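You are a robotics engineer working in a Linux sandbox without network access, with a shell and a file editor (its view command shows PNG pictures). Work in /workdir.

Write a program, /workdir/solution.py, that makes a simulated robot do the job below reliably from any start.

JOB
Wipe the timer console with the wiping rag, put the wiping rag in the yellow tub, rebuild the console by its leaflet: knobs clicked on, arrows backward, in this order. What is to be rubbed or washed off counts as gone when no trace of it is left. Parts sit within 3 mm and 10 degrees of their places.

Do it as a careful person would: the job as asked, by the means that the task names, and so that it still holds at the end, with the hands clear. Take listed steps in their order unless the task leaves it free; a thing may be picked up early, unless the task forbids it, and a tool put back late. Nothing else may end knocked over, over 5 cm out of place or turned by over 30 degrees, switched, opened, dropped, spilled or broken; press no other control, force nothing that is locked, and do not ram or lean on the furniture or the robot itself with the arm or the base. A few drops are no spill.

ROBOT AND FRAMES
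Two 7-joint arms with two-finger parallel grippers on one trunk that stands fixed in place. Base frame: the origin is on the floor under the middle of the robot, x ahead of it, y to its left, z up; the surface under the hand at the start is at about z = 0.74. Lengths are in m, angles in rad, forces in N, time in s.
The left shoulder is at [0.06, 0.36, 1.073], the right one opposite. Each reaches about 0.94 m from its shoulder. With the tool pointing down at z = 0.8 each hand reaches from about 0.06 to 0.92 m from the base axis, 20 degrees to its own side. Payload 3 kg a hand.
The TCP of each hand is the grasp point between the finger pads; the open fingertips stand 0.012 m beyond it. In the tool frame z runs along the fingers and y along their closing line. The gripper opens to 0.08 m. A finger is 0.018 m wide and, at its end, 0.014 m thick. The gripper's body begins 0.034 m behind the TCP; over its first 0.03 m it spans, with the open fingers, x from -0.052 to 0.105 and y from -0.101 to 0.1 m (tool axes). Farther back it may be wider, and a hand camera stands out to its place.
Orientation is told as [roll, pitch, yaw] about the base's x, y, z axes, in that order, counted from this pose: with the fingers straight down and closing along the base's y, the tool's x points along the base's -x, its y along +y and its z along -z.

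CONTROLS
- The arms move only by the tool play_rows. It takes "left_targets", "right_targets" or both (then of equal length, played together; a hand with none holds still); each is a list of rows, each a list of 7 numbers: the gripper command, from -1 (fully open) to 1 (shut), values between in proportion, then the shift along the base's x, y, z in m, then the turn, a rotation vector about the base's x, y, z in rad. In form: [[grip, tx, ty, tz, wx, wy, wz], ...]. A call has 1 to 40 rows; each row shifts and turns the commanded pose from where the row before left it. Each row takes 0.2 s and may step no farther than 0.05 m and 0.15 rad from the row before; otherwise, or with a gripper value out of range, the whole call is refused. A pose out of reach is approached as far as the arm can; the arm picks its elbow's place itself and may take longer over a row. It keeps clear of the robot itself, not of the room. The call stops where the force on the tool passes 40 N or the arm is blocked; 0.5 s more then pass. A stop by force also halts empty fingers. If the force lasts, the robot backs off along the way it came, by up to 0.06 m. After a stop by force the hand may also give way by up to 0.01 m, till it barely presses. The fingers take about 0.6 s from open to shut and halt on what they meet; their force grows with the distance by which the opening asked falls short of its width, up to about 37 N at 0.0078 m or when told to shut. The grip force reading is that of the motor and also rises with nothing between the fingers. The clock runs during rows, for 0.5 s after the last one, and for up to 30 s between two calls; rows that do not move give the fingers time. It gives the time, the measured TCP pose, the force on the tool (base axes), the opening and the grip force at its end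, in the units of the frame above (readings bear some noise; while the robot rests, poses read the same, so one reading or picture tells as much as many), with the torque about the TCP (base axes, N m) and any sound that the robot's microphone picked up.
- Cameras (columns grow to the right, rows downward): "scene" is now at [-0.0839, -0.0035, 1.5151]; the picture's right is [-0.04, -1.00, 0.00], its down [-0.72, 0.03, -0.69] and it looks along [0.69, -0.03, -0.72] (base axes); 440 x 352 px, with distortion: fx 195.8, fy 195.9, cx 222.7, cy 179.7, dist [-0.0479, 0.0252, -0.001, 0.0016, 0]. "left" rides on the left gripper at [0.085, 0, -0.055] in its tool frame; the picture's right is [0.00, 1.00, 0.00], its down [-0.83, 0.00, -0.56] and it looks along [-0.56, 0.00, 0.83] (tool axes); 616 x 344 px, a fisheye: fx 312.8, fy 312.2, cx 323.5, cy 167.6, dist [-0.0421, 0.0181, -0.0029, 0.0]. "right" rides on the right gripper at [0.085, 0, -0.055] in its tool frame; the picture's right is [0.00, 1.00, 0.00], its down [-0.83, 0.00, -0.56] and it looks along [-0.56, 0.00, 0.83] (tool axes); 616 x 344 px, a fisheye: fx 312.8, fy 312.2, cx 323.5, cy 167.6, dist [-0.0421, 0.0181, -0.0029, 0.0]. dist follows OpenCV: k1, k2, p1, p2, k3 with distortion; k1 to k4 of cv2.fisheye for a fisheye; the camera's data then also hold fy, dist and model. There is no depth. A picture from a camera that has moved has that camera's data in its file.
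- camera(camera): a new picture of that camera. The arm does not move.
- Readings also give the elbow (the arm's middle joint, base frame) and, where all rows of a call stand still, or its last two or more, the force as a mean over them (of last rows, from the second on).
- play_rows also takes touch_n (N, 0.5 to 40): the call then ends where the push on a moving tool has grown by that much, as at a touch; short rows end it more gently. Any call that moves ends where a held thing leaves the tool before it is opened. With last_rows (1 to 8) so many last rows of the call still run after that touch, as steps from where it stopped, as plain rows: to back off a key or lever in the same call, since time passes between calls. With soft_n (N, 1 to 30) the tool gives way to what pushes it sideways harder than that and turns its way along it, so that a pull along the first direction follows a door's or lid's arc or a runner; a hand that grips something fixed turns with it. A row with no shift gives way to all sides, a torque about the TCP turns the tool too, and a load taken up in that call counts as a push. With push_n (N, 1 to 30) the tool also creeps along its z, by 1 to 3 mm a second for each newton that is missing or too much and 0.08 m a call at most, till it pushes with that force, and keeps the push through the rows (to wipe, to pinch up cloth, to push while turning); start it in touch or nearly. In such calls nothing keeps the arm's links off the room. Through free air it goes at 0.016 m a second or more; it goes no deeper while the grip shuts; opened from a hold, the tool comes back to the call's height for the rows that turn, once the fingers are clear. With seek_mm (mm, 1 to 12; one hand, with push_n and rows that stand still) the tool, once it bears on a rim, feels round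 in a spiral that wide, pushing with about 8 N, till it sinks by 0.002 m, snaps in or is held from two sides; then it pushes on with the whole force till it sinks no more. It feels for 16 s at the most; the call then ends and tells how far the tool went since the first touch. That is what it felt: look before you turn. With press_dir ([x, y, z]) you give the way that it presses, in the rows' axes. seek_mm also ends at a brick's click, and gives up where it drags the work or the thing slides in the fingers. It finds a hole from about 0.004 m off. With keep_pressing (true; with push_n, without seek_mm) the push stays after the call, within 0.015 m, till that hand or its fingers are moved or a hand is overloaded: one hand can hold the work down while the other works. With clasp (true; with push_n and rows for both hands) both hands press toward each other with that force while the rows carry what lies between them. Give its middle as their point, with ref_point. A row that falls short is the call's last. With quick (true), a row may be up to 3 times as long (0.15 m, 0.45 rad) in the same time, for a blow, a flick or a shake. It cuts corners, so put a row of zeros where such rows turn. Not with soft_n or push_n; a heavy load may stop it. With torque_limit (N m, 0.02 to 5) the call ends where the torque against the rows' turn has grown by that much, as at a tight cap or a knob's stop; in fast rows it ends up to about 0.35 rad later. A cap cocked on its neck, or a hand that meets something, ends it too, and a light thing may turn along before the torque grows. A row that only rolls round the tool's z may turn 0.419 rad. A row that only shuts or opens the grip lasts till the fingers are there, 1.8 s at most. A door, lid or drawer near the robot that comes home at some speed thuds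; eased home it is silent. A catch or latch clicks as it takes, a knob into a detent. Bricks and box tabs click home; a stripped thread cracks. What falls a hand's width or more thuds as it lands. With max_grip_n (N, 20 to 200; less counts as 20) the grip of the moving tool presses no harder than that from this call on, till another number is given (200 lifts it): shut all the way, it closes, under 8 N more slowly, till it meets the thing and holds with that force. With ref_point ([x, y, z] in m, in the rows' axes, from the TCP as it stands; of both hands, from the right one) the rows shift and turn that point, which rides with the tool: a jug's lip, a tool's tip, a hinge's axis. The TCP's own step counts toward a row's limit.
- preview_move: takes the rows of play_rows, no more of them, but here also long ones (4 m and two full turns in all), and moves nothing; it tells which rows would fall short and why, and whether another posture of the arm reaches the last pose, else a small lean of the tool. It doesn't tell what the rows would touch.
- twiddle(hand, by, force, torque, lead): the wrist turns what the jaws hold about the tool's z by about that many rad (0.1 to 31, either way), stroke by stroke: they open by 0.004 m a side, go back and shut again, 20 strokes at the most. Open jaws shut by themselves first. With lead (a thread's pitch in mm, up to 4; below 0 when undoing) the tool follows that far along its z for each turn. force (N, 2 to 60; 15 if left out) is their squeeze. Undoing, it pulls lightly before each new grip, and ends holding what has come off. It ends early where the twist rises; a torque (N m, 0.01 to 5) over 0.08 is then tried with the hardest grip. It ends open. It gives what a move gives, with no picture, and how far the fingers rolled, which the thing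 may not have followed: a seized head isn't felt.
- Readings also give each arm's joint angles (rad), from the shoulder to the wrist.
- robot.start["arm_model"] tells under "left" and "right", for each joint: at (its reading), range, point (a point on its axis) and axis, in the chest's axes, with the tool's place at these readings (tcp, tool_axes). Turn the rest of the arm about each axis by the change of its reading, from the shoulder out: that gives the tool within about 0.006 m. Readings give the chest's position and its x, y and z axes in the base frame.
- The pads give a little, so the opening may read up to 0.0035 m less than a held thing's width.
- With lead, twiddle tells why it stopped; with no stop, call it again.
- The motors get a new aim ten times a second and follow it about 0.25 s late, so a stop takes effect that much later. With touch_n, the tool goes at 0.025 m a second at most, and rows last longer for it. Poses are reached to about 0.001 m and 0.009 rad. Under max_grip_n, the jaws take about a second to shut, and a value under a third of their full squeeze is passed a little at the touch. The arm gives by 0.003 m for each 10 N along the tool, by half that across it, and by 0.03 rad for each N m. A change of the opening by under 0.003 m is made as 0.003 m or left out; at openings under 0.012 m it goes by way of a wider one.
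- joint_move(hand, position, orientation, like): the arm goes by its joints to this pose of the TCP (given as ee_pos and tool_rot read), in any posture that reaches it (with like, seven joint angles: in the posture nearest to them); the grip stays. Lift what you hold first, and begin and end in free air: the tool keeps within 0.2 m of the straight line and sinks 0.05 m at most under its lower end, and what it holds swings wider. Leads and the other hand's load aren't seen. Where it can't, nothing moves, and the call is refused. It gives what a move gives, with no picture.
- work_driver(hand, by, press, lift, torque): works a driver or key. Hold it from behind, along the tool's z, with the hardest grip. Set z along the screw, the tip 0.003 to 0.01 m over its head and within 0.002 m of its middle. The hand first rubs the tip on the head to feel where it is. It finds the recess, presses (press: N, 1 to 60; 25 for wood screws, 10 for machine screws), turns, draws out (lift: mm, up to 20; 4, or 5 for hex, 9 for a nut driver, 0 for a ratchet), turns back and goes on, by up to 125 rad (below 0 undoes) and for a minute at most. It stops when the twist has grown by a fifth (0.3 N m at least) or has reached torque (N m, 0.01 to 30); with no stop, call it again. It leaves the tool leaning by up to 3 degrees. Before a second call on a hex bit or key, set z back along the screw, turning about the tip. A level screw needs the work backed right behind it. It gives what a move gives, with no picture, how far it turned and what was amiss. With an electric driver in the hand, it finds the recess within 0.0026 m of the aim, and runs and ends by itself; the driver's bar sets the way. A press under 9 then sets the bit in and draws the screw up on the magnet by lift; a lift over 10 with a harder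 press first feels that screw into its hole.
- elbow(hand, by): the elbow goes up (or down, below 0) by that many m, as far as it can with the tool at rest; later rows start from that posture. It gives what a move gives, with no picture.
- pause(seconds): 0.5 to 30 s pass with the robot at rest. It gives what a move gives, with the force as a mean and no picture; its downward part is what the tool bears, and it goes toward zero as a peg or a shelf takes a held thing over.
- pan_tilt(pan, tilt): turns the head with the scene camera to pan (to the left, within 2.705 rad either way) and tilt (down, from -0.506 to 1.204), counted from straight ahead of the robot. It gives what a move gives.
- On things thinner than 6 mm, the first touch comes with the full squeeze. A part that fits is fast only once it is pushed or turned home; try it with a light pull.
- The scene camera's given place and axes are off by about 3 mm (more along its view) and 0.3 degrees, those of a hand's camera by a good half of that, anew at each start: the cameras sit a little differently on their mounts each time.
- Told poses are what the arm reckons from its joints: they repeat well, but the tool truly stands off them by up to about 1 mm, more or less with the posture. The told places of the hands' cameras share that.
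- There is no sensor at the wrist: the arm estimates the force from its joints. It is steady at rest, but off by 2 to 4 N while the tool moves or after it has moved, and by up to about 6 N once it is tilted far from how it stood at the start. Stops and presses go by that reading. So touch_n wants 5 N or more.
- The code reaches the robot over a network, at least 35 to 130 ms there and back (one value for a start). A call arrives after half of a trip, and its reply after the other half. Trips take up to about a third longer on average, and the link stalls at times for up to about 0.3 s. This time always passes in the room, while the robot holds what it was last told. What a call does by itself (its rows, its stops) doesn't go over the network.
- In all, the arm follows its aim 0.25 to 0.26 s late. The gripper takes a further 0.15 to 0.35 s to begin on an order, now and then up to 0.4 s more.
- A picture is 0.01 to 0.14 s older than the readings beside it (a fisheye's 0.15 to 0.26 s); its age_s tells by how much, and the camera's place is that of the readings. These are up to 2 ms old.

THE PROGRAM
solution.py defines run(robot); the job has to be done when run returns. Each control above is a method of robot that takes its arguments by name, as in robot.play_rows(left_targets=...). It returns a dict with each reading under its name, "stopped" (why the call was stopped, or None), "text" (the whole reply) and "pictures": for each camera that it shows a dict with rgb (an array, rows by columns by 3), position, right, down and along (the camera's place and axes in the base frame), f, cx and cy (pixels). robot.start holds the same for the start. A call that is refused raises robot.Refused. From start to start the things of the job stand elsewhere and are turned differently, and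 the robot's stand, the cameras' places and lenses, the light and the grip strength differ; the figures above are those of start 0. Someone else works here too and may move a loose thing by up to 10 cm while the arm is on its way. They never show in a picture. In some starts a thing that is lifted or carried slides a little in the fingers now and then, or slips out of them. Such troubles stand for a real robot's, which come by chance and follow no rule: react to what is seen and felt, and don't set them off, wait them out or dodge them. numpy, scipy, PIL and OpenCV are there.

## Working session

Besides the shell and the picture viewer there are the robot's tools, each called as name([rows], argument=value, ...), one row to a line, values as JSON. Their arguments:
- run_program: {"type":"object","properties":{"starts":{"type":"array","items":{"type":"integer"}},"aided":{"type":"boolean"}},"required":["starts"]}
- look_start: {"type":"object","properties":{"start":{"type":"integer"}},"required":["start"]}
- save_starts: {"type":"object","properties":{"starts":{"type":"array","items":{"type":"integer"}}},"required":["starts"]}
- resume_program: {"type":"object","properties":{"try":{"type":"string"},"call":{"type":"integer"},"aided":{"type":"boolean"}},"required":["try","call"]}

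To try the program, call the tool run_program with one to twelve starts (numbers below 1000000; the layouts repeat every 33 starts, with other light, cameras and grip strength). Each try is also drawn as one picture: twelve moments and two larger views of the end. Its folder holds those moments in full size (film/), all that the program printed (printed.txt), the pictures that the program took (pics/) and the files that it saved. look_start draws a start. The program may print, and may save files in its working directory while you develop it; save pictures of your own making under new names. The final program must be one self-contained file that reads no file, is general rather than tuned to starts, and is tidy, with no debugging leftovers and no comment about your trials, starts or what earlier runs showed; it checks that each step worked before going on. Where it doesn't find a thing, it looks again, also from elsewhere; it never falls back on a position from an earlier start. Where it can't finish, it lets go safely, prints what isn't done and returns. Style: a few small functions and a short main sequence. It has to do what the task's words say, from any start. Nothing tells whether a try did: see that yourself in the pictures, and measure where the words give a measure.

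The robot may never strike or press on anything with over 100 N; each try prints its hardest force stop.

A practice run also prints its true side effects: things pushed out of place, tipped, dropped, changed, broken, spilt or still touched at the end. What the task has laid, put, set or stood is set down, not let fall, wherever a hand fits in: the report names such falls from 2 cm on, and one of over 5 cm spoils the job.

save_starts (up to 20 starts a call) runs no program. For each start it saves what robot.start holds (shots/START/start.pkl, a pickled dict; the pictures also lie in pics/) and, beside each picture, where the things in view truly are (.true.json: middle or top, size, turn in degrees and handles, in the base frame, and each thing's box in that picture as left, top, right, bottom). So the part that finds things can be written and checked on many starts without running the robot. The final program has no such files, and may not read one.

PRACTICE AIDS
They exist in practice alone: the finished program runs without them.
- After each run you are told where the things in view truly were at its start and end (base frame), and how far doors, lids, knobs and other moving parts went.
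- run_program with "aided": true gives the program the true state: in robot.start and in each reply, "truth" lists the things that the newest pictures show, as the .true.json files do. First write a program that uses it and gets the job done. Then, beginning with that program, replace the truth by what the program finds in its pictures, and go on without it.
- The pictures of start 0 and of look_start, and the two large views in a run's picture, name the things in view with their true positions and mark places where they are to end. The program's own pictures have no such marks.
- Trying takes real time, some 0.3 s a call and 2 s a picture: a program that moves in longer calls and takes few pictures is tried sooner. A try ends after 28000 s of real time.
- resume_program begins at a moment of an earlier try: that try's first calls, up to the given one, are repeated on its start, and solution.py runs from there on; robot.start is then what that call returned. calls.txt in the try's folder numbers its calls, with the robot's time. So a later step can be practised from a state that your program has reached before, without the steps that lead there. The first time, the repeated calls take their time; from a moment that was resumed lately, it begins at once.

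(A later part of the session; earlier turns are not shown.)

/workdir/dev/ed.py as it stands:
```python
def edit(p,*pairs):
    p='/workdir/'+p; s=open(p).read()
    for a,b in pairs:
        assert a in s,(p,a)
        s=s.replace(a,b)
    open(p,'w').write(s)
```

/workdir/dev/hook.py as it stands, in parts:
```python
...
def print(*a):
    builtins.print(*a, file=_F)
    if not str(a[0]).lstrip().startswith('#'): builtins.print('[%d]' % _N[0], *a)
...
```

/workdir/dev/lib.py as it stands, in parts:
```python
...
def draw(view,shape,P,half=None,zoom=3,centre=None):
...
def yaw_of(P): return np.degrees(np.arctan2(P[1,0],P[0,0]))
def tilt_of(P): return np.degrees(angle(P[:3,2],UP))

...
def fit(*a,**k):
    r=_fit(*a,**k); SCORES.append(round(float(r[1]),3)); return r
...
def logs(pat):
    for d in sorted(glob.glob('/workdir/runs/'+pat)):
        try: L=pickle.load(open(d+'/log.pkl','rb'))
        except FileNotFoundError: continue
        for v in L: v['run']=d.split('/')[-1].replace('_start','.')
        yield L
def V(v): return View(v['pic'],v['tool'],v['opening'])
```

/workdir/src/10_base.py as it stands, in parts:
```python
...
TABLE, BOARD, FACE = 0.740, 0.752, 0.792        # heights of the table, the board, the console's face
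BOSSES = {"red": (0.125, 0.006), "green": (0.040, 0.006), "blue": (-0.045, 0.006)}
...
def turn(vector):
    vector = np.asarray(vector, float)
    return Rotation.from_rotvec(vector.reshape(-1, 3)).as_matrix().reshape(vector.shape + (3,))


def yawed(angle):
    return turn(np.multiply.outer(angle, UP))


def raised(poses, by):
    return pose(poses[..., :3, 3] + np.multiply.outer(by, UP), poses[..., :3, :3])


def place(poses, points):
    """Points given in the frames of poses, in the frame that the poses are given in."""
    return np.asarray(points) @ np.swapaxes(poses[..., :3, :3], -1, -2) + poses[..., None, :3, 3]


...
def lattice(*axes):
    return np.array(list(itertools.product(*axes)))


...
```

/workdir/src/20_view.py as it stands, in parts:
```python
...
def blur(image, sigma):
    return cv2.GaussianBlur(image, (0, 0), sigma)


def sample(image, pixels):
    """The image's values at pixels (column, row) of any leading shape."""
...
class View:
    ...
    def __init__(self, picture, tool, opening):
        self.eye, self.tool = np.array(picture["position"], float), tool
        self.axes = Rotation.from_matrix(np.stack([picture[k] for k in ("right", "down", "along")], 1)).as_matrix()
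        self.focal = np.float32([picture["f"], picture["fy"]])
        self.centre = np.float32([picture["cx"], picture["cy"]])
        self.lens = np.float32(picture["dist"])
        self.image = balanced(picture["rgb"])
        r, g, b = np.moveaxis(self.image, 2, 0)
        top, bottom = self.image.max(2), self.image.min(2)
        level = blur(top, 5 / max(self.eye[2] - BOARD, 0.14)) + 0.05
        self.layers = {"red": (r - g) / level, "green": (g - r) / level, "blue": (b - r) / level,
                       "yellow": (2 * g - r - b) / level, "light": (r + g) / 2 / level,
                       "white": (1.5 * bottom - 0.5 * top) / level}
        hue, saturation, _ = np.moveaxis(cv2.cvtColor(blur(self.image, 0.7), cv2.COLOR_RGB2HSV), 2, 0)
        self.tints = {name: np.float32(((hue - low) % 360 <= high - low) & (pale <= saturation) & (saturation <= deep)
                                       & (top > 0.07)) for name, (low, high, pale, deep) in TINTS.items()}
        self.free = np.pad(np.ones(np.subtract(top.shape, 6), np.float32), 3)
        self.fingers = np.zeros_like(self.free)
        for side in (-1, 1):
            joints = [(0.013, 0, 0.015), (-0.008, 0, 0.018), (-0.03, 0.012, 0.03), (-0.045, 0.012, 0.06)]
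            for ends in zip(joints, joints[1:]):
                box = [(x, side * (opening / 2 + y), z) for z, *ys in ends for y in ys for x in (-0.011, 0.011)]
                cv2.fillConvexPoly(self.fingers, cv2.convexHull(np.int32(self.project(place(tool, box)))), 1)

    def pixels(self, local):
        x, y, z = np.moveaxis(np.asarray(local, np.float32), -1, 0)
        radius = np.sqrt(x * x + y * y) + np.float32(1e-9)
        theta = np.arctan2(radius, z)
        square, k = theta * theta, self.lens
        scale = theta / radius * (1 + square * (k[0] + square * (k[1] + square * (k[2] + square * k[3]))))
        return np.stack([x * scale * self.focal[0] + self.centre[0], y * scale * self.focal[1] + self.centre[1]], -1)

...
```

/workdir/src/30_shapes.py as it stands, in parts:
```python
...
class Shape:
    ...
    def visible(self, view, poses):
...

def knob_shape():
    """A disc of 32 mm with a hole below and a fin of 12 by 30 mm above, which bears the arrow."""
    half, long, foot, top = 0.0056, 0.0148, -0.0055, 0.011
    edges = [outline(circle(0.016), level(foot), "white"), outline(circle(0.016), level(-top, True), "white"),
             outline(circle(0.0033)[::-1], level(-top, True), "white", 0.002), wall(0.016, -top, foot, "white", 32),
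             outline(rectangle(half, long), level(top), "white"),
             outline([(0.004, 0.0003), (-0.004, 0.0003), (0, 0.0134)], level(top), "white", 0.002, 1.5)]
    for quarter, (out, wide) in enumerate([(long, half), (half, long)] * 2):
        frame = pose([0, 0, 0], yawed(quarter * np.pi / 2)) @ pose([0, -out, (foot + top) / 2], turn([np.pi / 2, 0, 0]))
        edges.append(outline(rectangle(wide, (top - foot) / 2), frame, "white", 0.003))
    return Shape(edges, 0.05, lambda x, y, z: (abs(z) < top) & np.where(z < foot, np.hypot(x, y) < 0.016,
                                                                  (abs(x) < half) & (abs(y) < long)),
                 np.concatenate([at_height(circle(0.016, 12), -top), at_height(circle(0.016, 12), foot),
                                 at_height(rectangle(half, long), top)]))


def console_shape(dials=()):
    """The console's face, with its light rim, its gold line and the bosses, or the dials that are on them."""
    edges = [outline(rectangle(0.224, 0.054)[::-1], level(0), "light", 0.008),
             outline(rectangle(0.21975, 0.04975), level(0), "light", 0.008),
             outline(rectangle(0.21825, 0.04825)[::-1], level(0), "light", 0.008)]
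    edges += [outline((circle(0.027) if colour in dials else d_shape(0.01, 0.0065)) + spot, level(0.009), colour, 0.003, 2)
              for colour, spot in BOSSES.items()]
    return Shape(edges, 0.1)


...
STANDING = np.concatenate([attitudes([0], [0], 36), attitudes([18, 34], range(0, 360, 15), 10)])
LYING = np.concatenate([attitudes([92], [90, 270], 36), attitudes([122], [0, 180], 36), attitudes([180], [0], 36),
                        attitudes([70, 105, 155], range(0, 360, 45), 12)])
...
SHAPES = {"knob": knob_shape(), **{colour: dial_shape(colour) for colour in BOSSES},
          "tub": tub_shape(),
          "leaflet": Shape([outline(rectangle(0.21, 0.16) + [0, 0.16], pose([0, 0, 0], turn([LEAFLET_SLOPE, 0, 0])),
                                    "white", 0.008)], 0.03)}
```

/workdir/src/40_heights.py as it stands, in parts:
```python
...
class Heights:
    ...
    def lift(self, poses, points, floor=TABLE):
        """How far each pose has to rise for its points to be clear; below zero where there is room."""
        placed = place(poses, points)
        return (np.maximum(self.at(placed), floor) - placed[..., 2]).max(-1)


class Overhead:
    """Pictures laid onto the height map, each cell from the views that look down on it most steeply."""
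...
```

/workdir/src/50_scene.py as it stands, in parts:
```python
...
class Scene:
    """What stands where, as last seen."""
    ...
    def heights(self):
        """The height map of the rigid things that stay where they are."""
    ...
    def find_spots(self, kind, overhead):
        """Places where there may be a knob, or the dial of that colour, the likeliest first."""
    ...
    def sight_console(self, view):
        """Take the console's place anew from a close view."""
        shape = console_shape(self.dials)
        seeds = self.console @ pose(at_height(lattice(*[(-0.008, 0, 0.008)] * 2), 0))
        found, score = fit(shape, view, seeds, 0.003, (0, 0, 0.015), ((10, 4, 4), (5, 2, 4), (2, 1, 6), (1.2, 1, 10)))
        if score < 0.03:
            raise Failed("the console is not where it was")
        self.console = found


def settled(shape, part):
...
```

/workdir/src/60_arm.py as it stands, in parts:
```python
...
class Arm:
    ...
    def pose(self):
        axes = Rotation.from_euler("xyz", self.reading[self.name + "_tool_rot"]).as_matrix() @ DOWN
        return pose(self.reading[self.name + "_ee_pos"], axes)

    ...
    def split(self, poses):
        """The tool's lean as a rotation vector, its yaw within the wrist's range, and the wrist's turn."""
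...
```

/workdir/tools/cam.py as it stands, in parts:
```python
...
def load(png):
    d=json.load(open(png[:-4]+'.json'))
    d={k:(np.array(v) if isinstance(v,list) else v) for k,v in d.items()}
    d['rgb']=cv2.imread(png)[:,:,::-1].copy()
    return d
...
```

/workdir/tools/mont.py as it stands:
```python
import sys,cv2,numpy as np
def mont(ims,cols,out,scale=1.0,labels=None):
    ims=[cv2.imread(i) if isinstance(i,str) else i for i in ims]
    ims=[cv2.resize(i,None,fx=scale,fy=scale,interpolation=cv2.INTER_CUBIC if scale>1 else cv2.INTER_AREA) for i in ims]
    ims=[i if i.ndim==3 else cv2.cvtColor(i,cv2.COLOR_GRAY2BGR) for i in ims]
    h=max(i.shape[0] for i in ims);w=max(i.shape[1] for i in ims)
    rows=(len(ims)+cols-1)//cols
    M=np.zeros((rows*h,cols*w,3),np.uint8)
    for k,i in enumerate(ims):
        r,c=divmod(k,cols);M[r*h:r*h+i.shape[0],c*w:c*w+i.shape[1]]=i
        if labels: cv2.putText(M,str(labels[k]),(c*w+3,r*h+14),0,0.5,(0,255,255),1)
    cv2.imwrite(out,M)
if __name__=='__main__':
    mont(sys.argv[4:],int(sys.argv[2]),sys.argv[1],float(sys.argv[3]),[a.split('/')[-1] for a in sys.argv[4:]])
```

```bash
cd /workdir/dev && cat > b2.py <<'E'
from lib import *
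import pickle,sys
cases=pickle.load(open('kc.pkl','rb'))
def scene_of(c):
    S=Scene(); S.console,S.tub,S.dials,S.knobs=c['console'],c['tub'],c['dials'],c['knobs']; S.fixed.z=np.float32(c['fixed']); S.clothes.z=np.float32(c['clothes']); return S
CH,UN,DK=[float(x) for x in sys.argv[1].split(',')]
def match(self, view, poses, trials, spread):
    weight = self.visible(view, poses)
    reach = spread / view.focal[0] * np.linalg.norm(place(poses[0], self.points) - view.eye, axis=1, keepdims=True)
    local = (np.linalg.inv(pose(view.eye, view.axes)) @ trials).astype(np.float32)
    total = 0
    for layer in set(self.layers):
        use = (self.layers == layer) & weight.any(0)
        image = blur(view.k, 0.5 * spread)
        inner, outer = (sample(image, view.pixels(place(local, np.float32(self.points + way * reach * self.inward)[use]))) for way in (1, -1))
        step = np.maximum(inner - outer, UN*(outer-inner))
        total = total + np.einsum("ktn,kn->kt", step / (step + 0.2) - 0.12 - DK*np.clip(1-inner/0.6,0,1), weight[:, use])
    return total
SHAPES['knob'].match=types.MethodType(match,SHAPES['knob']); SHAPES['knob'].least=-1
def prep(w):
    r,g,b=np.moveaxis(w.image,2,0); top=w.image.max(2); lv=blur(top,5/max(w.eye[2]-BOARD,.14))+.05
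    w.k=w.layers['white']+CH*np.clip(blur(r-g,1.5)/lv,-.06,.06)
out=[]
for i,c in enumerate(cases):
    v=c['v']; near=v['locate'][1]
    T=[t for t in v['truth'] if t['name']=='timer knob' and 'centre' in t and np.linalg.norm(t['centre']-near)<0.03 and t['centre'][2]<0.81]
    grp='none' if not T else 'lying' if T[0]['tilt']>60 else 'lean' if T[0]['tilt']>5 else 'stand'
    if grp=='stand' and i%4: continue
    if grp=='lying' and v['run']=='015.33' and v['n']>245 and v['n']%3: continue
    w=V(v); prep(w); S=scene_of(c); shape=SHAPES['knob']; heights=S.heights()
    def unsupported(trials):
        gap = np.maximum(heights.lift(trials, shape.base), TABLE - place(trials, shape.body)[..., 2].min(-1))
        return 2 * np.maximum(abs(gap) - 0.002, 0)
    def search(spot, axes, stages):
        seeds = raised(pose(spot, axes), heights.lift(pose(spot, axes), shape.base))
        return fit(shape, w, seeds, 0.003, 0.1, stages, penalty=unsupported)
    spots=sorted(S.find_spots('knob',Overhead([w],heights,.008)),key=lambda s:np.linalg.norm(s-near))
    if not spots: out.append((grp,v['run'],v['n'],None)); continue
    res=[search(spots[0],STANDING,((5, 30, 3), (3, 8, 5), (2, 3, 6), (1.2, 1, 14))),search(spots[0],LYING,((5, 100, 3), (3, 30, 5), (2, 8, 6), (1.2, 2, 14)))]
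    P,q=max(res,key=lambda r:r[1])
    A=[t for t in v['truth'] if t['name']=='timer knob' and 'centre' in t]; t=min(A,key=lambda t:np.linalg.norm(t['centre']-P[:3,3])) if A else None
    e=np.linalg.norm(t['centre']-P[:3,3]) if t else 1
    ok=e<0.005 and abs(tilt_of(P)-t['tilt'])<10 and (t['tilt']>60 or abs((yaw_of(P)-t['yaw']+180)%360-180)<10)
    out.append(('true' if ok else 'near' if e<0.02 else 'false',grp,v['run'],v['n'],round(float(q),3),round(float(min(r[1] for r in res)),3),round(e*1000,1),round(np.linalg.norm(spots[0]-near)*1000)))
for k in ('true','near','false'):
    for g in ('stand','lean','lying','none'):
        s=sorted(o[4] for o in out if o[:2]==(k,g))
        if s: print(k,g,len(s),s if len(s)<14 else s[:9]+['...']+s[-3:])
print([o[1:] for o in out if o[0]=='near' or o[0]=='false' and o[1]!='none' or o[3] is None])
E
(time python3 b2.py 0,0,0 > /tmp/o1 2>&1; python3 b2.py 5,0,0.5 >/tmp/o3 2>&1) & (python3 b2.py 5,0,0 > /tmp/o2 2>&1;  python3 b2.py 5,0.5,0.5 > /tmp/o4 2>&1); wait; tail -n 20 /tmp/o1 /tmp/o2 /tmp/o3 /tmp/o4
```

```text
==> /tmp/o1 <==
true stand 9 [0.141, 0.144, 0.145, 0.151, 0.151, 0.155, 0.157, 0.158, 0.161]
true lean 8 [0.097, 0.106, 0.114, 0.12, 0.121, 0.149, 0.157, 0.165]
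true lying 32 [0.038, 0.04, 0.04, 0.041, 0.045, 0.045, 0.046, 0.055, 0.059, '...', 0.096, 0.109, 0.125]
near stand 1 [0.109]
near lying 4 [0.015, 0.033, 0.036, 0.048]
near none 1 [0.093]
false lying 4 [-0.006, -0.0, 0.003, 0.008]
false none 11 [0.002, 0.008, 0.01, 0.01, 0.012, 0.032, 0.049, 0.053, 0.075, 0.079, 0.104]
[('lying', '015.33', 140, -0.006, -0.016, np.float64(36.1), 45), ('015.33', 174, None), ('none', '015.33', 177, 0.093, 0.071, np.float64(7.8), 255), ('lying', '015.33', 223, 0.048, 0.038, np.float64(10.9), 5), ('lying', '015.33', 241, -0.0, -0.005, np.float64(134.2), 112), ('lying', '015.65', 147, 0.003, -0.002, np.float64(33.6), 27), ('lying', '015.65', 150, 0.036, 0.023, np.float64(10.1), 15), ('015.65', 160, None), ('lying', '015.65', 183, 0.008, -0.009, np.float64(30.7), 29), ('lying', '015.65', 186, 0.033, 0.028, np.float64(5.0), 14), ('lying', '015.65', 189, 0.015, 0.003, np.float64(17.8), 29), ('stand', '015.65', 214, 0.109, 0.05, np.float64(6.2), 17)]

==> /tmp/o2 <==
true stand 9 [0.126, 0.148, 0.151, 0.153, 0.154, 0.158, 0.158, 0.166, 0.173]
true lean 8 [0.1, 0.122, 0.129, 0.129, 0.134, 0.156, 0.162, 0.172]
true lying 32 [0.052, 0.056, 0.058, 0.06, 0.061, 0.062, 0.063, 0.066, 0.066, '...', 0.112, 0.115, 0.151]
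near stand 1 [0.126]
near lying 5 [0.013, 0.02, 0.057, 0.066, 0.113]
near none 1 [0.105]
false lying 3 [-0.004, -0.002, 0.005]
false none 11 [0.0, 0.001, 0.002, 0.016, 0.024, 0.025, 0.057, 0.069, 0.076, 0.095, 0.118]
[('lying', '015.33', 137, 0.057, 0.045, np.float64(1.5), 6), ('lying', '015.33', 140, -0.004, -0.01, np.float64(35.5), 45), ('015.33', 174, None), ('none', '015.33', 177, 0.105, 0.103, np.float64(11.6), 255), ('lying', '015.33', 241, -0.002, -0.005, np.float64(121.2), 112), ('lying', '015.33', 244, 0.066, 0.045, np.float64(3.4), 15), ('lying', '015.65', 147, 0.013, 0.013, np.float64(19.6), 27), ('015.65', 160, None), ('lying', '015.65', 183, 0.02, -0.009, np.float64(7.2), 29), ('lying', '015.65', 189, 0.005, -0.0, np.float64(29.4), 29), ('lying', '015.65', 195, 0.113, 0.057, np.float64(2.1), 13), ('stand', '015.65', 214, 0.126, 0.06, np.float64(5.9), 17)]

==> /tmp/o3 <==
true stand 9 [0.108, 0.148, 0.151, 0.153, 0.154, 0.156, 0.158, 0.166, 0.173]
true lean 8 [0.093, 0.122, 0.127, 0.129, 0.135, 0.156, 0.162, 0.172]
true lying 27 [0.049, 0.049, 0.066, 0.071, 0.071, 0.073, 0.076, 0.077, 0.078, '...', 0.112, 0.115, 0.151]
near stand 1 [0.123]
near lying 8 [0.044, 0.046, 0.047, 0.048, 0.048, 0.052, 0.053, 0.061]
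near none 1 [0.105]
false lying 5 [-0.006, -0.002, 0.005, 0.005, 0.006]
false none 11 [-0.001, 0.0, 0.0, 0.002, 0.019, 0.025, 0.055, 0.058, 0.059, 0.086, 0.108]
[('lying', '015.33', 137, 0.048, 0.037, np.float64(3.9), 6), ('lying', '015.33', 140, -0.006, -0.01, np.float64(35.5), 45), ('015.33', 174, None), ('none', '015.33', 177, 0.105, 0.103, np.float64(15.7), 255), ('lying', '015.33', 184, 0.046, 0.04, np.float64(5.2), 6), ('lying', '015.33', 196, 0.044, 0.031, np.float64(4.9), 8), ('lying', '015.33', 223, 0.052, 0.046, np.float64(14.6), 5), ('lying', '015.33', 229, 0.053, 0.04, np.float64(2.3), 1), ('lying', '015.33', 235, 0.047, 0.026, np.float64(2.8), 6), ('lying', '015.33', 241, -0.002, -0.005, np.float64(121.2), 112), ('lying', '015.33', 244, 0.061, 0.045, np.float64(4.6), 15), ('lying', '015.65', 147, 0.006, 0.001, np.float64(28.9), 27), ('lying', '015.65', 150, 0.048, 0.034, np.float64(5.1), 15), ('015.65', 160, None), ('lying', '015.65', 183, 0.005, -0.007, np.float64(29.1), 29), ('lying', '015.65', 189, 0.005, 0.003, np.float64(29.8), 29), ('stand', '015.65', 214, 0.123, 0.059, np.float64(6.1), 17)]

==> /tmp/o4 <==
true stand 9 [0.131, 0.153, 0.154, 0.166, 0.17, 0.174, 0.176, 0.178, 0.19]
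true lean 8 [0.115, 0.144, 0.148, 0.152, 0.157, 0.166, 0.171, 0.189]
true lying 23 [0.062, 0.065, 0.081, 0.092, 0.094, 0.1, 0.101, 0.103, 0.103, '...', 0.118, 0.129, 0.165]
near stand 1 [0.146]
near lying 16 [0.05, 0.064, 0.064, 0.067, 0.071, 0.071, 0.075, 0.075, 0.076, '...', 0.091, 0.1, 0.129]
near none 1 [0.108]
false lying 1 [-0.0]
false none 11 [0.006, 0.011, 0.019, 0.027, 0.028, 0.05, 0.083, 0.086, 0.109, 0.136, 0.15]
[('lying', '015.33', 137, 0.064, 0.051, np.float64(12.2), 6), ('lying', '015.33', 140, 0.064, 0.056, np.float64(8.5), 45), ('015.33', 174, None), ('none', '015.33', 177, 0.108, 0.101, np.float64(9.2), 255), ('lying', '015.33', 184, 0.075, 0.049, np.float64(11.9), 6), ('lying', '015.33', 187, 0.091, 0.069, np.float64(7.5), 7), ('lying', '015.33', 190, 0.071, 0.049, np.float64(8.5), 7), ('lying', '015.33', 196, 0.071, 0.05, np.float64(6.2), 8), ('lying', '015.33', 213, 0.084, 0.082, np.float64(8.4), 6), ('lying', '015.33', 217, 0.08, 0.056, np.float64(9.9), 6), ('lying', '015.33', 223, 0.076, 0.067, np.float64(6.0), 5), ('lying', '015.33', 229, 0.075, 0.048, np.float64(11.1), 1), ('lying', '015.33', 241, -0.0, -0.0, np.float64(115.9), 112), ('lying', '015.33', 244, 0.082, 0.066, np.float64(7.6), 15), ('lying', '015.62', 178, 0.091, 0.071, np.float64(4.0), 9), ('lying', '015.65', 147, 0.05, 0.03, np.float64(8.9), 27), ('015.65', 160, None), ('lying', '015.65', 186, 0.067, 0.052, np.float64(1.7), 14), ('lying', '015.65', 192, 0.1, 0.06, np.float64(3.8), 13), ('lying', '015.65', 195, 0.129, 0.068, np.float64(5.5), 13), ('stand', '015.65', 214, 0.146, 0.068, np.float64(6.3), 17)]
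real	1m46.212s
user	1m38.710s
sys	0m6.084s
```

```bash
cd /workdir/dev && python3 - <<'E'
from lib import *
cases=pickle.load(open('kc.pkl','rb'))
ims=[];lab=[]
for c in cases:
    v=c['v']
    r=v['locate'][2]
    fp = r is not None and min([np.linalg.norm(t['centre']-r[:3,3]) for t in v['truth'] if t['name']=='timer knob' and 'centre' in t]+[1])>0.02
    if fp or (v['run'],v['n']) in [('015.33',140),('015.33',241),('015.65',147),('015.65',160),('015.65',183),('015.65',214)]:
        w=V(v); ims.append(draw(w,[SHAPES['knob']] if r is not None else [],[r] if r is not None else [],None,2)); lab.append(f"{v['run']} #{v['n']}")
print(len(ims)); mont(ims[:12],3,'/workdir/v/p.png',0.42,lab)
E
```

```text
11
```

View /workdir/v/p.png

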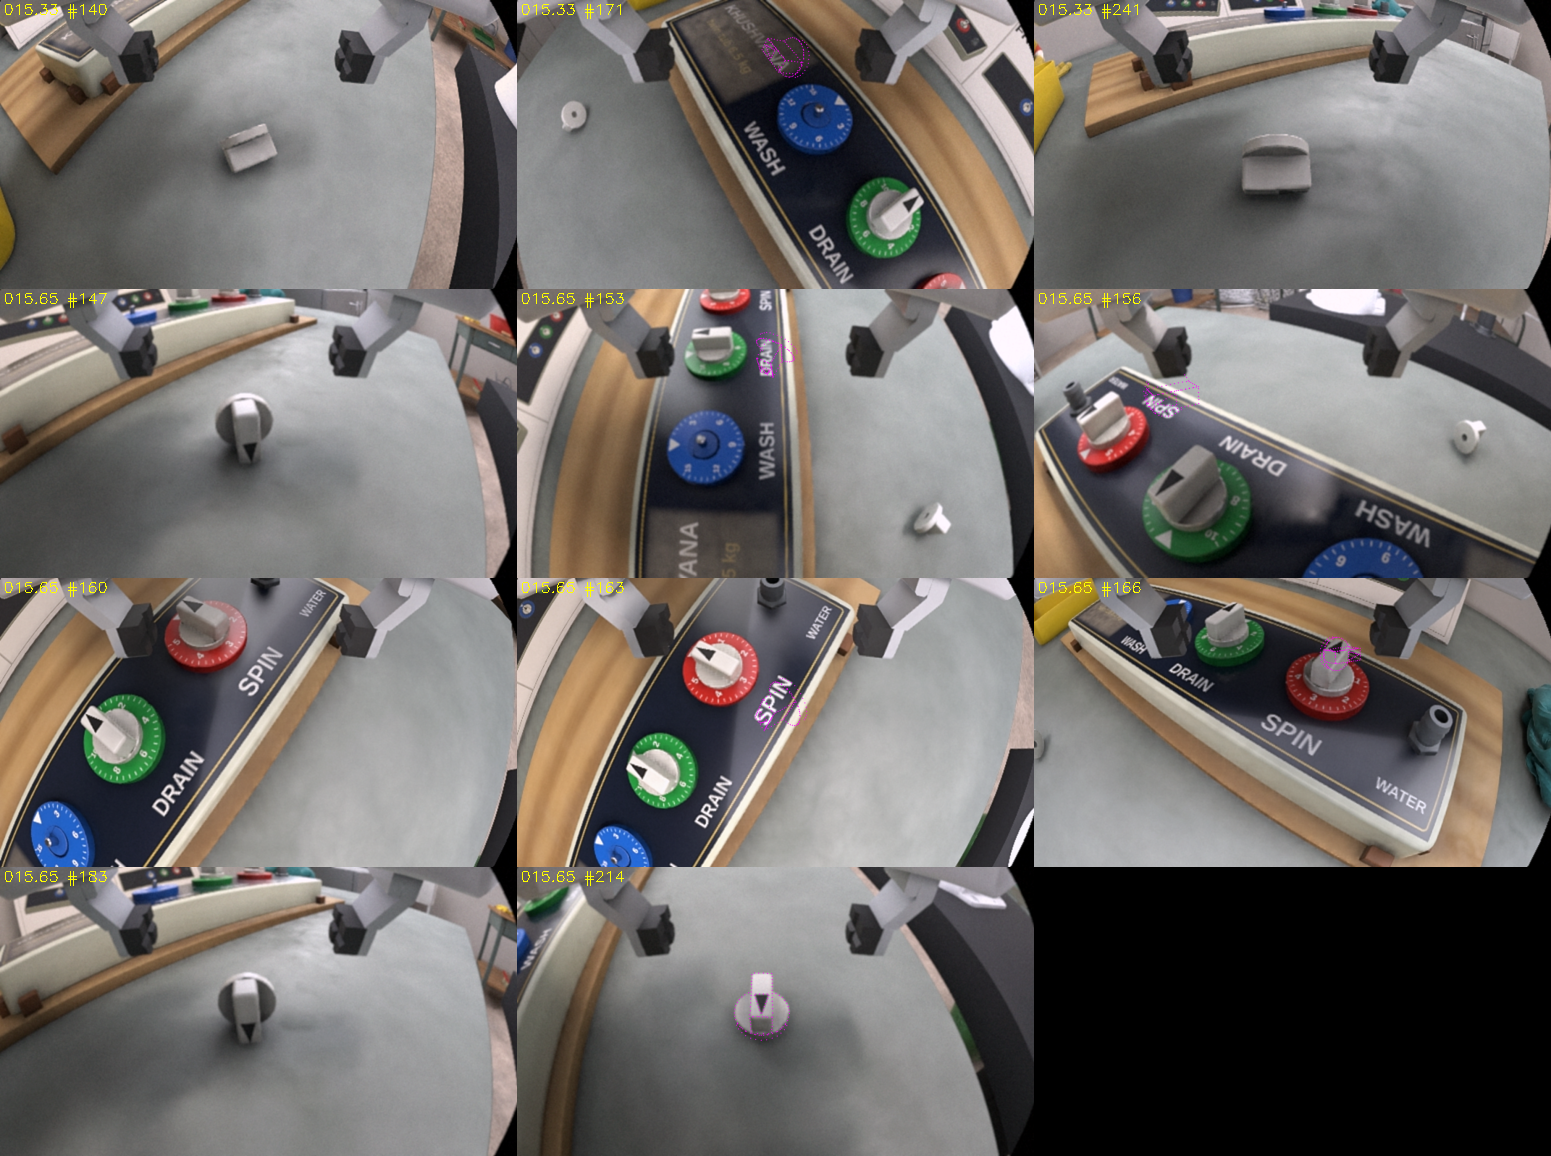

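```bash
cd /workdir/dev && cat > b3.py <<'E'
from lib import *
for L in logs('01[345]_*'):
    for v in L:
        if v['holds'] in SHAPES and 'console' in v:
            w=V(v); k=v['holds']; h=w.tool@v['inhand']; p=w.tool@v['held']; R=w.tool[:3,:3].T
            t=min([t for t in v['truth'] if t['name']==('timer knob' if k=='knob' else k+' dial')],key=lambda t:np.linalg.norm(t['centre']-h[:3,3]))
            c=[t for t in v['truth'] if t['name']=='timer console'][0]
            ce=v['console'][:3,3]-c['centre']-[0,0,.007]
            seat=v['console']@pose([0.04,0,0])
            f=lambda e:' '.join('%5.1f'%x for x in R@e*1000)
            print(v['run'],v['hand'][0],'%3d %5s'%(v['n'],k),'prior',f(p[:3,3]-t['centre']),'| fit',f(h[:3,3]-t['centre']),'| cons',f(ce),'| rel',f(h[:3,3]-t['centre']-ce),'| yaw prior %.0f fit %.1f cons %.1f tilt %.0f/%s'%((yaw_of(p)-t['yaw']+180)%360-180,(yaw_of(h)-t['yaw']+180)%360-180,yaw_of(v['console'])-c['yaw'],tilt_of(h),t['tilt']))
E
python3 b3.py
```

```text
Traceback (most recent call last):
  File "/workdir/dev/b3.py", line 5, in <module>
    w=V(v); k=v['holds']; h=w.tool@v['inhand']; p=w.tool@v['held']; R=w.tool[:3,:3].T
                                   ~^^^^^^^^^^
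KeyError: 'inhand'
```

```bash
cd /workdir/dev && sed -i "s/and 'console' in v:/and 'inhand' in v:/" b3.py && python3 b3.py
```

```text
015.33 r  26   red prior  -0.0   1.2   0.3 | fit  -0.4   0.0   0.8 | cons   1.5   0.1  -0.5 | rel  -1.8  -0.1   1.3 | yaw prior -0 fit 0.9 cons -0.2 tilt 0/0
015.33 r  46 green prior   1.9  -0.8  -0.7 | fit   0.0  -1.9   0.3 | cons   1.2  -2.1  -0.6 | rel  -1.2   0.2   0.9 | yaw prior 0 fit 0.3 cons 0.1 tilt 1/0
015.33 r  65  blue prior  -1.5  -0.9  -0.3 | fit  -1.1  -1.8   0.5 | cons   0.2  -1.3   0.1 | rel  -1.3  -0.4   0.4 | yaw prior -5 fit -0.7 cons -0.1 tilt 1/0
015.33 r 103  knob prior  -0.4   1.2  -0.8 | fit  -2.2  -0.0   1.0 | cons   1.1   0.4  -0.7 | rel  -3.3  -0.4   1.7 | yaw prior 1 fit 0.7 cons -0.0 tilt 0/0
015.33 r 157  knob prior   0.5  -1.0   0.3 | fit  -0.2  -2.4  -0.1 | cons   0.2  -2.6  -0.9 | rel  -0.4   0.2   0.7 | yaw prior 0 fit -0.0 cons 0.0 tilt 0/0
015.33 r 392  knob prior   0.7   1.1  -0.3 | fit  -0.9  -0.0   1.1 | cons   0.9  -0.5  -0.5 | rel  -1.8   0.5   1.6 | yaw prior -0 fit -0.3 cons -0.0 tilt 0/1
015.50 r  26   red prior  -0.5  -0.6   0.4 | fit  -1.9  -1.1   2.7 | cons  -0.4  -0.9   1.9 | rel  -1.5  -0.2   0.8 | yaw prior 0 fit 0.1 cons 0.2 tilt 0/0
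015.50 l  51 green prior  -0.5  -0.2  -0.7 | fit  -0.4  -0.4  -1.2 | cons   1.4  -1.3  -2.3 | rel  -1.8   0.9   1.0 | yaw prior 2 fit 2.1 cons -0.6 tilt 1/2
015.50 r  75  blue prior   0.8  -0.0  -1.2 | fit  -1.7  -0.7   3.6 | cons   0.7  -0.1   2.1 | rel  -2.4  -0.6   1.5 | yaw prior -0 fit 0.1 cons -0.4 tilt 1/1
015.50 r  95  knob prior   0.4   0.2   0.4 | fit  -4.1  -0.2   4.6 | cons   0.3  -0.4   2.2 | rel  -4.5   0.1   2.4 | yaw prior -1 fit -0.5 cons -0.6 tilt 0/0
015.50 r 136  knob prior   0.5  -0.3   0.3 | fit  -2.2  -1.1   3.4 | cons  -0.5  -0.6   2.1 | rel  -1.6  -0.5   1.3 | yaw prior 0 fit 0.2 cons 0.5 tilt 0/0
015.50 r 174  knob prior  -0.9  -0.6  -0.2 | fit  -1.5  -1.1   2.3 | cons   0.2  -1.3   2.2 | rel  -1.7   0.2   0.1 | yaw prior -0 fit -0.2 cons 0.5 tilt 0/1
015.50 r 195  knob prior  -0.7   0.3   2.1 | fit  -2.8  -0.6   4.0 | cons  -0.2  -0.9   2.4 | rel  -2.5   0.2   1.6 | yaw prior -1 fit -0.6 cons 0.3 tilt 0/1
015.62 r  25   red prior  -0.9   0.6  -0.8 | fit  -1.7  -0.7   0.5 | cons  -0.2  -0.7  -0.8 | rel  -1.5   0.1   1.3 | yaw prior 0 fit 0.5 cons 0.2 tilt 0/0
015.62 r  65 green prior  -0.5  -0.5   0.6 | fit  -0.2  -1.5   0.4 | cons  -0.5  -2.5  -0.5 | rel   0.4   1.0   0.9 | yaw prior -1 fit 0.6 cons 1.0 tilt 1/1
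015.62 r 107  blue prior  -0.8  -0.3  -0.5 | fit  -2.1  -1.4   0.3 | cons  -1.5  -1.3  -0.2 | rel  -0.5  -0.1   0.5 | yaw prior 0 fit 1.1 cons 0.4 tilt 1/0
015.62 r 145  knob prior   0.4   0.3  -2.6 | fit  -2.2  -1.0   1.7 | cons   0.1  -1.8  -1.1 | rel  -2.3   0.8   2.8 | yaw prior 0 fit 0.1 cons 0.3 tilt 1/0
015.62 r 167  knob prior   0.0   0.5  -2.5 | fit  -2.5  -0.0   0.6 | cons   1.1  -0.8  -0.9 | rel  -3.6   0.7   1.5 | yaw prior -1 fit -0.6 cons 0.2 tilt 0/1
015.62 r 225  knob prior  -1.7   0.1  -3.7 | fit  -2.3  -1.0   1.0 | cons  -0.7  -1.7  -0.9 | rel  -1.6   0.7   1.9 | yaw prior -0 fit -0.1 cons 0.3 tilt 0/2
015.65 r  25   red prior  -1.8  -0.0   0.5 | fit  -2.4  -0.3   0.5 | cons  -1.1  -0.9  -0.4 | rel  -1.3   0.5   1.0 | yaw prior -0 fit -0.2 cons -0.1 tilt 1/1
015.65 l  50 green prior  -3.3  -0.0   6.8 | fit  -7.2  -1.0  10.8 | cons  -3.4   0.5   5.7 | rel  -3.8  -1.6   5.1 | yaw prior -1 fit -17.0 cons -0.1 tilt 3/10
015.65 l  52 green prior  -6.3  -0.5  10.3 | fit  -4.3  -0.2   8.0 | cons  -2.8   0.9   6.1 | rel  -1.6  -1.1   1.9 | yaw prior -17 fit -12.1 cons -0.1 tilt 0/7
015.65 r  74  blue prior  -1.8   0.4  -0.5 | fit  -2.7  -0.1   0.9 | cons  -1.8   0.7   0.0 | rel  -0.9  -0.8   0.9 | yaw prior 0 fit -1.0 cons 0.0 tilt 0/1
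015.65 r  94  knob prior  -2.5   0.8  -0.1 | fit  -2.6   0.2  -0.7 | cons  -1.4  -0.4  -0.7 | rel  -1.2   0.6  -0.1 | yaw prior -0 fit -0.1 cons 0.1 tilt 0/0
015.65 r 114  knob prior  -0.7   0.5   0.3 | fit  -2.8  -0.4   0.1 | cons  -1.8   0.3  -0.6 | rel  -1.0  -0.7   0.7 | yaw prior 0 fit 0.2 cons 0.2 tilt 0/0
015.65 r 247  knob prior  -2.3   0.1  -0.0 | fit  -1.9  -0.8  -0.2 | cons  -0.8  -0.9  -0.5 | rel  -1.1   0.1   0.3 | yaw prior 0 fit 0.2 cons 0.0 tilt 0/0
```

```bash
cd /workdir && python3 - <<'E'
import sys; sys.path.insert(0,'dev')
from ed import edit
edit('src/20_view.py',('''                       "white": (1.5 * bottom - 0.5 * top) / level}
''','''                       "white": (1.5 * bottom - 0.5 * top) / level}
        self.layers["ivory"] = self.layers["white"] + 5 * np.clip(blur(r - g, 1.5) / level, -0.06, 0.06)
'''))
s=open('src/30_shapes.py').read()
a,b=s.index('def knob_shape'),s.index('def console_shape')
s=s[:a]+s[a:b].replace('"white"','"ivory"')+s[b:]
open('src/30_shapes.py','w').write(s)
edit('src/50_scene.py',('''        """Take the console's place anew from a close view."""''','''        """Take the console's place anew from a close view. Its known height tells how the camera sits along its view."""'''),
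('''        self.console = found

''','''        error = (found - self.console)[2, 3] * view.axes[:, 2] / view.axes[2, 2]
        self.console, view.eye = pose(found[:3, 3] - error, found[:3, :3]), view.eye - error

'''))
E
cd dev && cat > b4.py <<'E'
from lib import *
cs=[]
for L in logs('01[345]_*'):
    for v in L:
        if 'inhand' in v:
            w=V(v); S=Scene(); S.dials=v['dials']; S.console=v['console'].copy(); S.console[2,3]=FACE; S.sight_console(w); cs.append((v,w,S.console))
def in_hand2(kind, view, held, KP):
    shape = SHAPES[kind]
    expected = view.tool @ held
    def unlikely(trials):
        change = np.linalg.inv(expected) @ trials
        return 0.05 * np.arccos(np.minimum(abs(change[..., [0, 2], [0, 2]]), 1)).sum(-1) + KP * np.linalg.norm((trials-expected)[..., :3, 3]@view.tool[:3,[0,2]], axis=-1)
    slips = lattice((-0.004, 0, 0.004), (0,), (-0.003, 0, 0.003, 0.006), (0,), (-0.15, 0, 0.15), (0,))
    spins = yawed(np.array((0, np.pi) if kind == "knob" else (-0.12, 0, 0.12)))
    seeds = view.tool @ pose(held[:3, 3] + slips[:, :3], turn(slips[:, 3:]) @ held[:3, :3] @ spins[:, None])
    return fit(shape, view, seeds, 0.002, (0, 0.04, 0 if kind == "knob" else 0.05),((7, 16, 4), (4, 6, 5), (2, 2, 6), (1.2, 1, 12)), view.tool[:3, :3], unlikely)
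base={k:SHAPES[k].points.copy() for k in (*BOSSES,'knob')}
for sc,KP in eval(sys.argv[1]):
    for k in base: SHAPES[k].points=base[k]*sc
    E={'knob':[],'dial':[]}
    for v,w,C in cs:
        k=v['holds']; h,q=in_hand2(k,w,v['held'],KP); R=w.tool[:3,:3].T
        t=min([t for t in v['truth'] if t['name']==('timer knob' if k=='knob' else k+' dial')],key=lambda t:np.linalg.norm(t['centre']-h[:3,3]))
        c=[t for t in v['truth'] if t['name']=='timer console'][0]; ce=C[:3,3]-c['centre']-[0,0,.007]
        E['knob' if k=='knob' else 'dial'].append([*(R@(h[:3,3]-t['centre']-ce)*1000),(yaw_of(h)-t['yaw']+180)%360-180,tilt_of(h)-t['tilt'],q*100])
    for k,e in E.items():
        e=np.array(e); print(sc,KP,k,'mean',np.round(e.mean(0),1),'sd',np.round(e.std(0),1),'max',np.round(abs(e).max(0),1),'minq',e[:,5].min().round(1))
E
(python3 b4.py "[(1,0),(.985,0),(.97,0)]" > /tmp/o1 2>&1 & python3 b4.py "[(1,3),(.985,3),(.985,6)]" > /tmp/o2 2>&1; wait; cat /tmp/o1 /tmp/o2)
```

```text
1 0 knob mean [-2.1  0.2  1.3 -0.1 -0.2  7.3] sd [1.3 0.5 0.9 0.3 0.7 0.8] max [4.8 0.9 2.7 0.7 1.8 8.5] minq 5.9
1 0 dial mean [-1.4 -0.2  1.3 -1.9 -1.   7. ] sd [0.8 0.6 1.  5.3 2.4 3.9] max [ 3.4  1.1  4.3 15.9  6.7 11.3] minq -0.3
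0.985 0 knob mean [-0.6  0.2  0.2 -0.1 -0.2  7.3] sd [1.1 0.5 0.8 0.3 0.7 0.8] max [3.4 0.9 1.8 0.7 1.8 8.5] minq 6.0
0.985 0 dial mean [-0.3 -0.2  0.5 -2.4 -1.2  6.9] sd [0.9 0.7 1.2 6.3 2.7 4.1] max [ 2.1  1.8  3.4 18.2  7.9 11.4] minq -0.3
0.97 0 knob mean [ 0.5  0.3 -0.7 -0.1 -0.2  7.3] sd [1.2 0.5 0.9 0.3 0.7 0.8] max [2.2 0.9 2.  0.7 1.8 8.5] minq 5.9
0.97 0 dial mean [ 1.  -0.1 -0.6 -2.2 -1.1  6.9] sd [0.9 0.7 1.1 5.8 2.4 3.8] max [ 2.8  1.2  2.2 15.9  6.7 11.1] minq -0.2
1 3 knob mean [-0.8  0.2  0.2 -0.1  0.5  6.6] sd [1.  0.5 0.7 0.3 1.  1.3] max [2.6 0.8 1.6 0.7 2.5 8.1] minq 4.2
1 3 dial mean [-1.5  0.1  1.3 -1.2 -0.9  6.5] sd [2.5 0.8 2.4 4.4 2.6 4.1] max [ 9.   1.5  8.1 16.4  8.6 11.2] minq -0.5
0.985 3 knob mean [-0.4  0.2 -0.  -0.1 -0.1  6.8] sd [0.9 0.5 0.5 0.3 0.6 1.1] max [1.8 0.8 1.2 0.7 1.4 8.4] minq 4.7
0.985 3 dial mean [-1.   0.1  1.  -2.2 -0.7  6.6] sd [2.4 0.7 2.4 5.8 1.8 4.2] max [ 8.3  1.4  7.5 15.9  6.1 11.4] minq -0.4
0.985 6 knob mean [-0.4  0.2 -0.1 -0.1  0.2  6.5] sd [1.1 0.5 0.7 0.3 0.4 1.4] max [2.3 0.8 1.8 0.7 1.  8.4] minq 4.1
0.985 6 dial mean [-1.1  0.   1.1 -0.8 -0.9  6.4] sd [2.5 0.8 2.6 4.3 2.5 4.3] max [ 8.7  1.8  7.8 15.5  8.8 11.3] minq -0.8
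```

```bash
cd /workdir/dev && python3 - <<'E'
from lib import *
ims=[];lab=[]
for L in logs('015_*'):
    for v in L:
        if 'inhand' in v and (v['holds']=='green' or v['holds']=='blue' and v['run']=='015.50'):
            w=V(v); im=draw(w,[SHAPES[v['holds']]],[v['tool']@v['inhand']],130,2); ims.append(im); lab.append(f"{v['run']} #{v['n']}")
mont(ims,3,'/workdir/v/p.png',0.9,lab)
E
```

```text
(no output)
```

View /workdir/v/p.png

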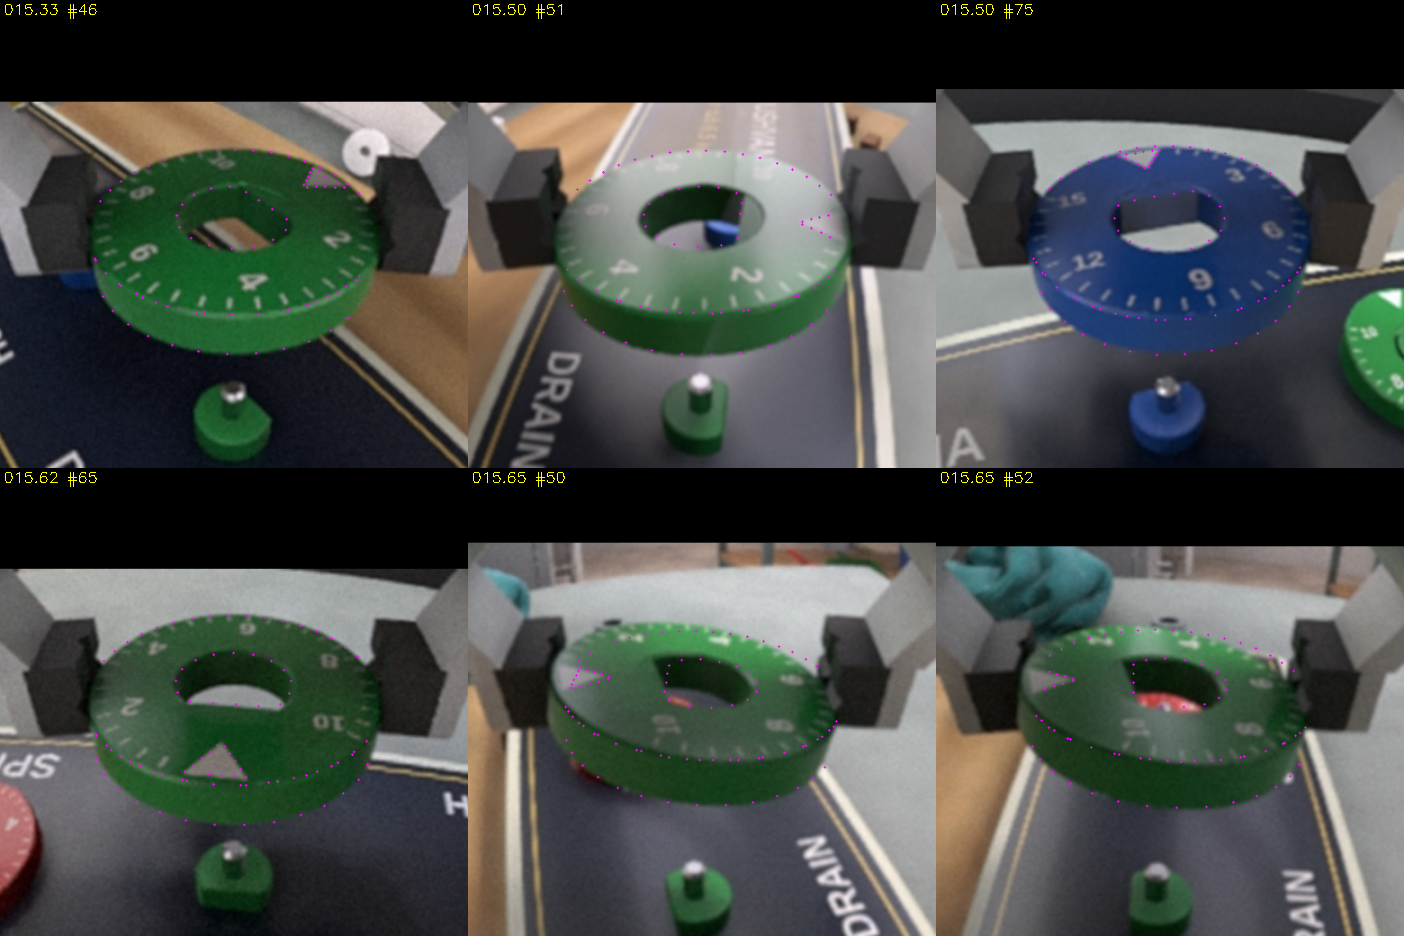

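```bash
cd /workdir/dev && python3 - <<'E'
s=open('b4.py').read()
s=s.replace("(0,), (-0.15, 0, 0.15), (0,))","(0,), (0,) if kind=='knob' else (-0.16,0,0.16), (-0.15, 0, 0.15), (0,))")
s=s.replace("(0, 0.04, 0 if kind == \"knob\" else 0.05),((7, 16, 4), (4, 6, 5), (2, 2, 6), (1.2, 1, 12))","(0,0.04,0) if kind=='knob' else 0.04,((7, 16, 4), (4, 6, 5), (2.5, 3, 6), (SP, 1, 12))")
s=s.replace("for sc,KP in","for sc,KP,SP in")
open('b4.py','w').write(s)
E
(python3 b4.py "[(.982,0,1.2),(.982,2,1.2),(.982,3,1.2)]" > /tmp/o1 2>&1 & python3 b4.py "[(.982,0,2),(.982,2,2),(.982,4,2)]" > /tmp/o2 2>&1; wait; cat /tmp/o1 /tmp/o2)
```

```text
Traceback (most recent call last):
  File "/workdir/dev/b4.py", line 22, in <module>
    k=v['holds']; h,q=in_hand2(k,w,v['held'],KP); R=w.tool[:3,:3].T
                      ~~~~~~~~^^^^^^^^^^^^^^^^^^
  File "/workdir/dev/b4.py", line 15, in in_hand2
    seeds = view.tool @ pose(held[:3, 3] + slips[:, :3], turn(slips[:, 3:]) @ held[:3, :3] @ spins[:, None])
                        ~~~~^^^^^^^^^^^^^^^^^^^^^^^^^^^^^^^^^^^^^^^^^^^^^^^^^^^^^^^^^^^^^^^^^^^^^^^^^^^^^^^^
  File "solution", line 32, in pose
    try: L=pickle.load(open(d+'/log.pkl','rb'))
    ^^^^^^^^^^^^
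ValueError: could not broadcast input array from shape (3,108,4,3) into shape (3,108,3,3)
Traceback (most recent call last):
  File "/workdir/dev/b4.py", line 22, in <module>
    k=v['holds']; h,q=in_hand2(k,w,v['held'],KP); R=w.tool[:3,:3].T
                      ~~~~~~~~^^^^^^^^^^^^^^^^^^
  File "/workdir/dev/b4.py", line 15, in in_hand2
    seeds = view.tool @ pose(held[:3, 3] + slips[:, :3], turn(slips[:, 3:]) @ held[:3, :3] @ spins[:, None])
                        ~~~~^^^^^^^^^^^^^^^^^^^^^^^^^^^^^^^^^^^^^^^^^^^^^^^^^^^^^^^^^^^^^^^^^^^^^^^^^^^^^^^^
  File "solution", line 32, in pose
    try: L=pickle.load(open(d+'/log.pkl','rb'))
    ^^^^^^^^^^^^
ValueError: could not broadcast input array from shape (3,108,4,3) into shape (3,108,3,3)
```

```bash
cd /workdir/dev && sed -i "s/(0,), (0,) if kind=='knob' else (-0.16,0,0.16)/(0,) if kind=='knob' else (-0.16,0,0.16)/" b4.py && grep -n "slips =" b4.py; (python3 b4.py "[(.982,0,1.2),(.982,2,1.2),(.982,3,1.2)]" > /tmp/o1 2>&1 & python3 b4.py "[(.982,0,2),(.982,2,2),(.982,4,2)]" > /tmp/o2 2>&1; wait; cat /tmp/o1 /tmp/o2)
```

```text
13:    slips = lattice((-0.004, 0, 0.004), (0,), (-0.003, 0, 0.003, 0.006), (0,) if kind=='knob' else (-0.16,0,0.16), (-0.15, 0, 0.15), (0,))
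0.982 0 knob mean [-0.5  0.2  0.1 -0.1 -0.2  7.3] sd [1.3 0.5 0.9 0.3 0.7 0.8] max [3.2 0.9 1.5 0.7 1.8 8.5] minq 5.9
0.982 0 dial mean [ 0.3  0.1 -0.1 -0.3 -0.   7.3] sd [0.7 0.5 0.6 1.2 0.6 3.5] max [ 1.8  1.1  1.2  3.8  1.6 11.4] minq 0.2
0.982 2 knob mean [-0.3  0.2 -0.1 -0.1 -0.2  6.9] sd [1.  0.5 0.5 0.3 0.6 1. ] max [2.  0.8 1.  0.7 1.5 8.4] minq 5.1
0.982 2 dial mean [-0.3 -0.   0.4 -1.2 -0.3  7. ] sd [1.1 0.5 1.2 3.6 1.4 3.8] max [ 2.9  0.9  3.9 13.2  4.6 11.4] minq 0.1
0.982 3 knob mean [-0.3  0.2 -0.1 -0.1 -0.1  6.8] sd [1.  0.5 0.5 0.3 0.4 1.1] max [2.  0.8 1.  0.7 0.9 8.4] minq 4.8
0.982 3 dial mean [-0.5 -0.   0.6 -1.1 -0.1  6.8] sd [1.4 0.5 1.6 3.3 0.9 3.9] max [ 4.6  0.9  5.1 11.5  2.5 11.3] minq -0.0
0.982 0 knob mean [-0.7  0.2  0.2 -0.1 -0.2  8.6] sd [1.3 0.5 0.8 0.3 0.7 0.8] max [3.1 0.9 1.3 0.7 1.8 9.9] minq 7.1
0.982 0 dial mean [ 0.4  0.  -0.2 -0.2  0.1  9.9] sd [0.7 0.6 0.7 1.2 0.7 3.9] max [ 1.7  1.1  1.2  3.8  1.6 14.4] minq 1.7
0.982 2 knob mean [-0.4  0.2 -0.1 -0.1 -0.1  8.2] sd [1.1 0.5 0.5 0.3 0.8 1. ] max [2.2 0.7 0.9 0.7 1.7 9.8] minq 6.5
0.982 2 dial mean [-0.3  0.   0.4 -1.  -0.3  9.7] sd [1.1 0.6 1.2 3.6 1.3 4.1] max [ 2.9  1.   3.8 13.1  4.3 14.5] minq 1.6
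0.982 4 knob mean [-0.3  0.2 -0.1 -0.1 -0.   8. ] sd [1.1 0.4 0.6 0.3 0.6 1.1] max [2.2 0.7 1.8 0.7 1.2 9.8] minq 6.1
0.982 4 dial mean [-0.6  0.   0.7 -1.  -0.1  9.5] sd [1.6 0.5 1.6 3.2 0.9 4.3] max [ 4.9  1.   5.2 11.2  2.3 14.4] minq 1.5
```

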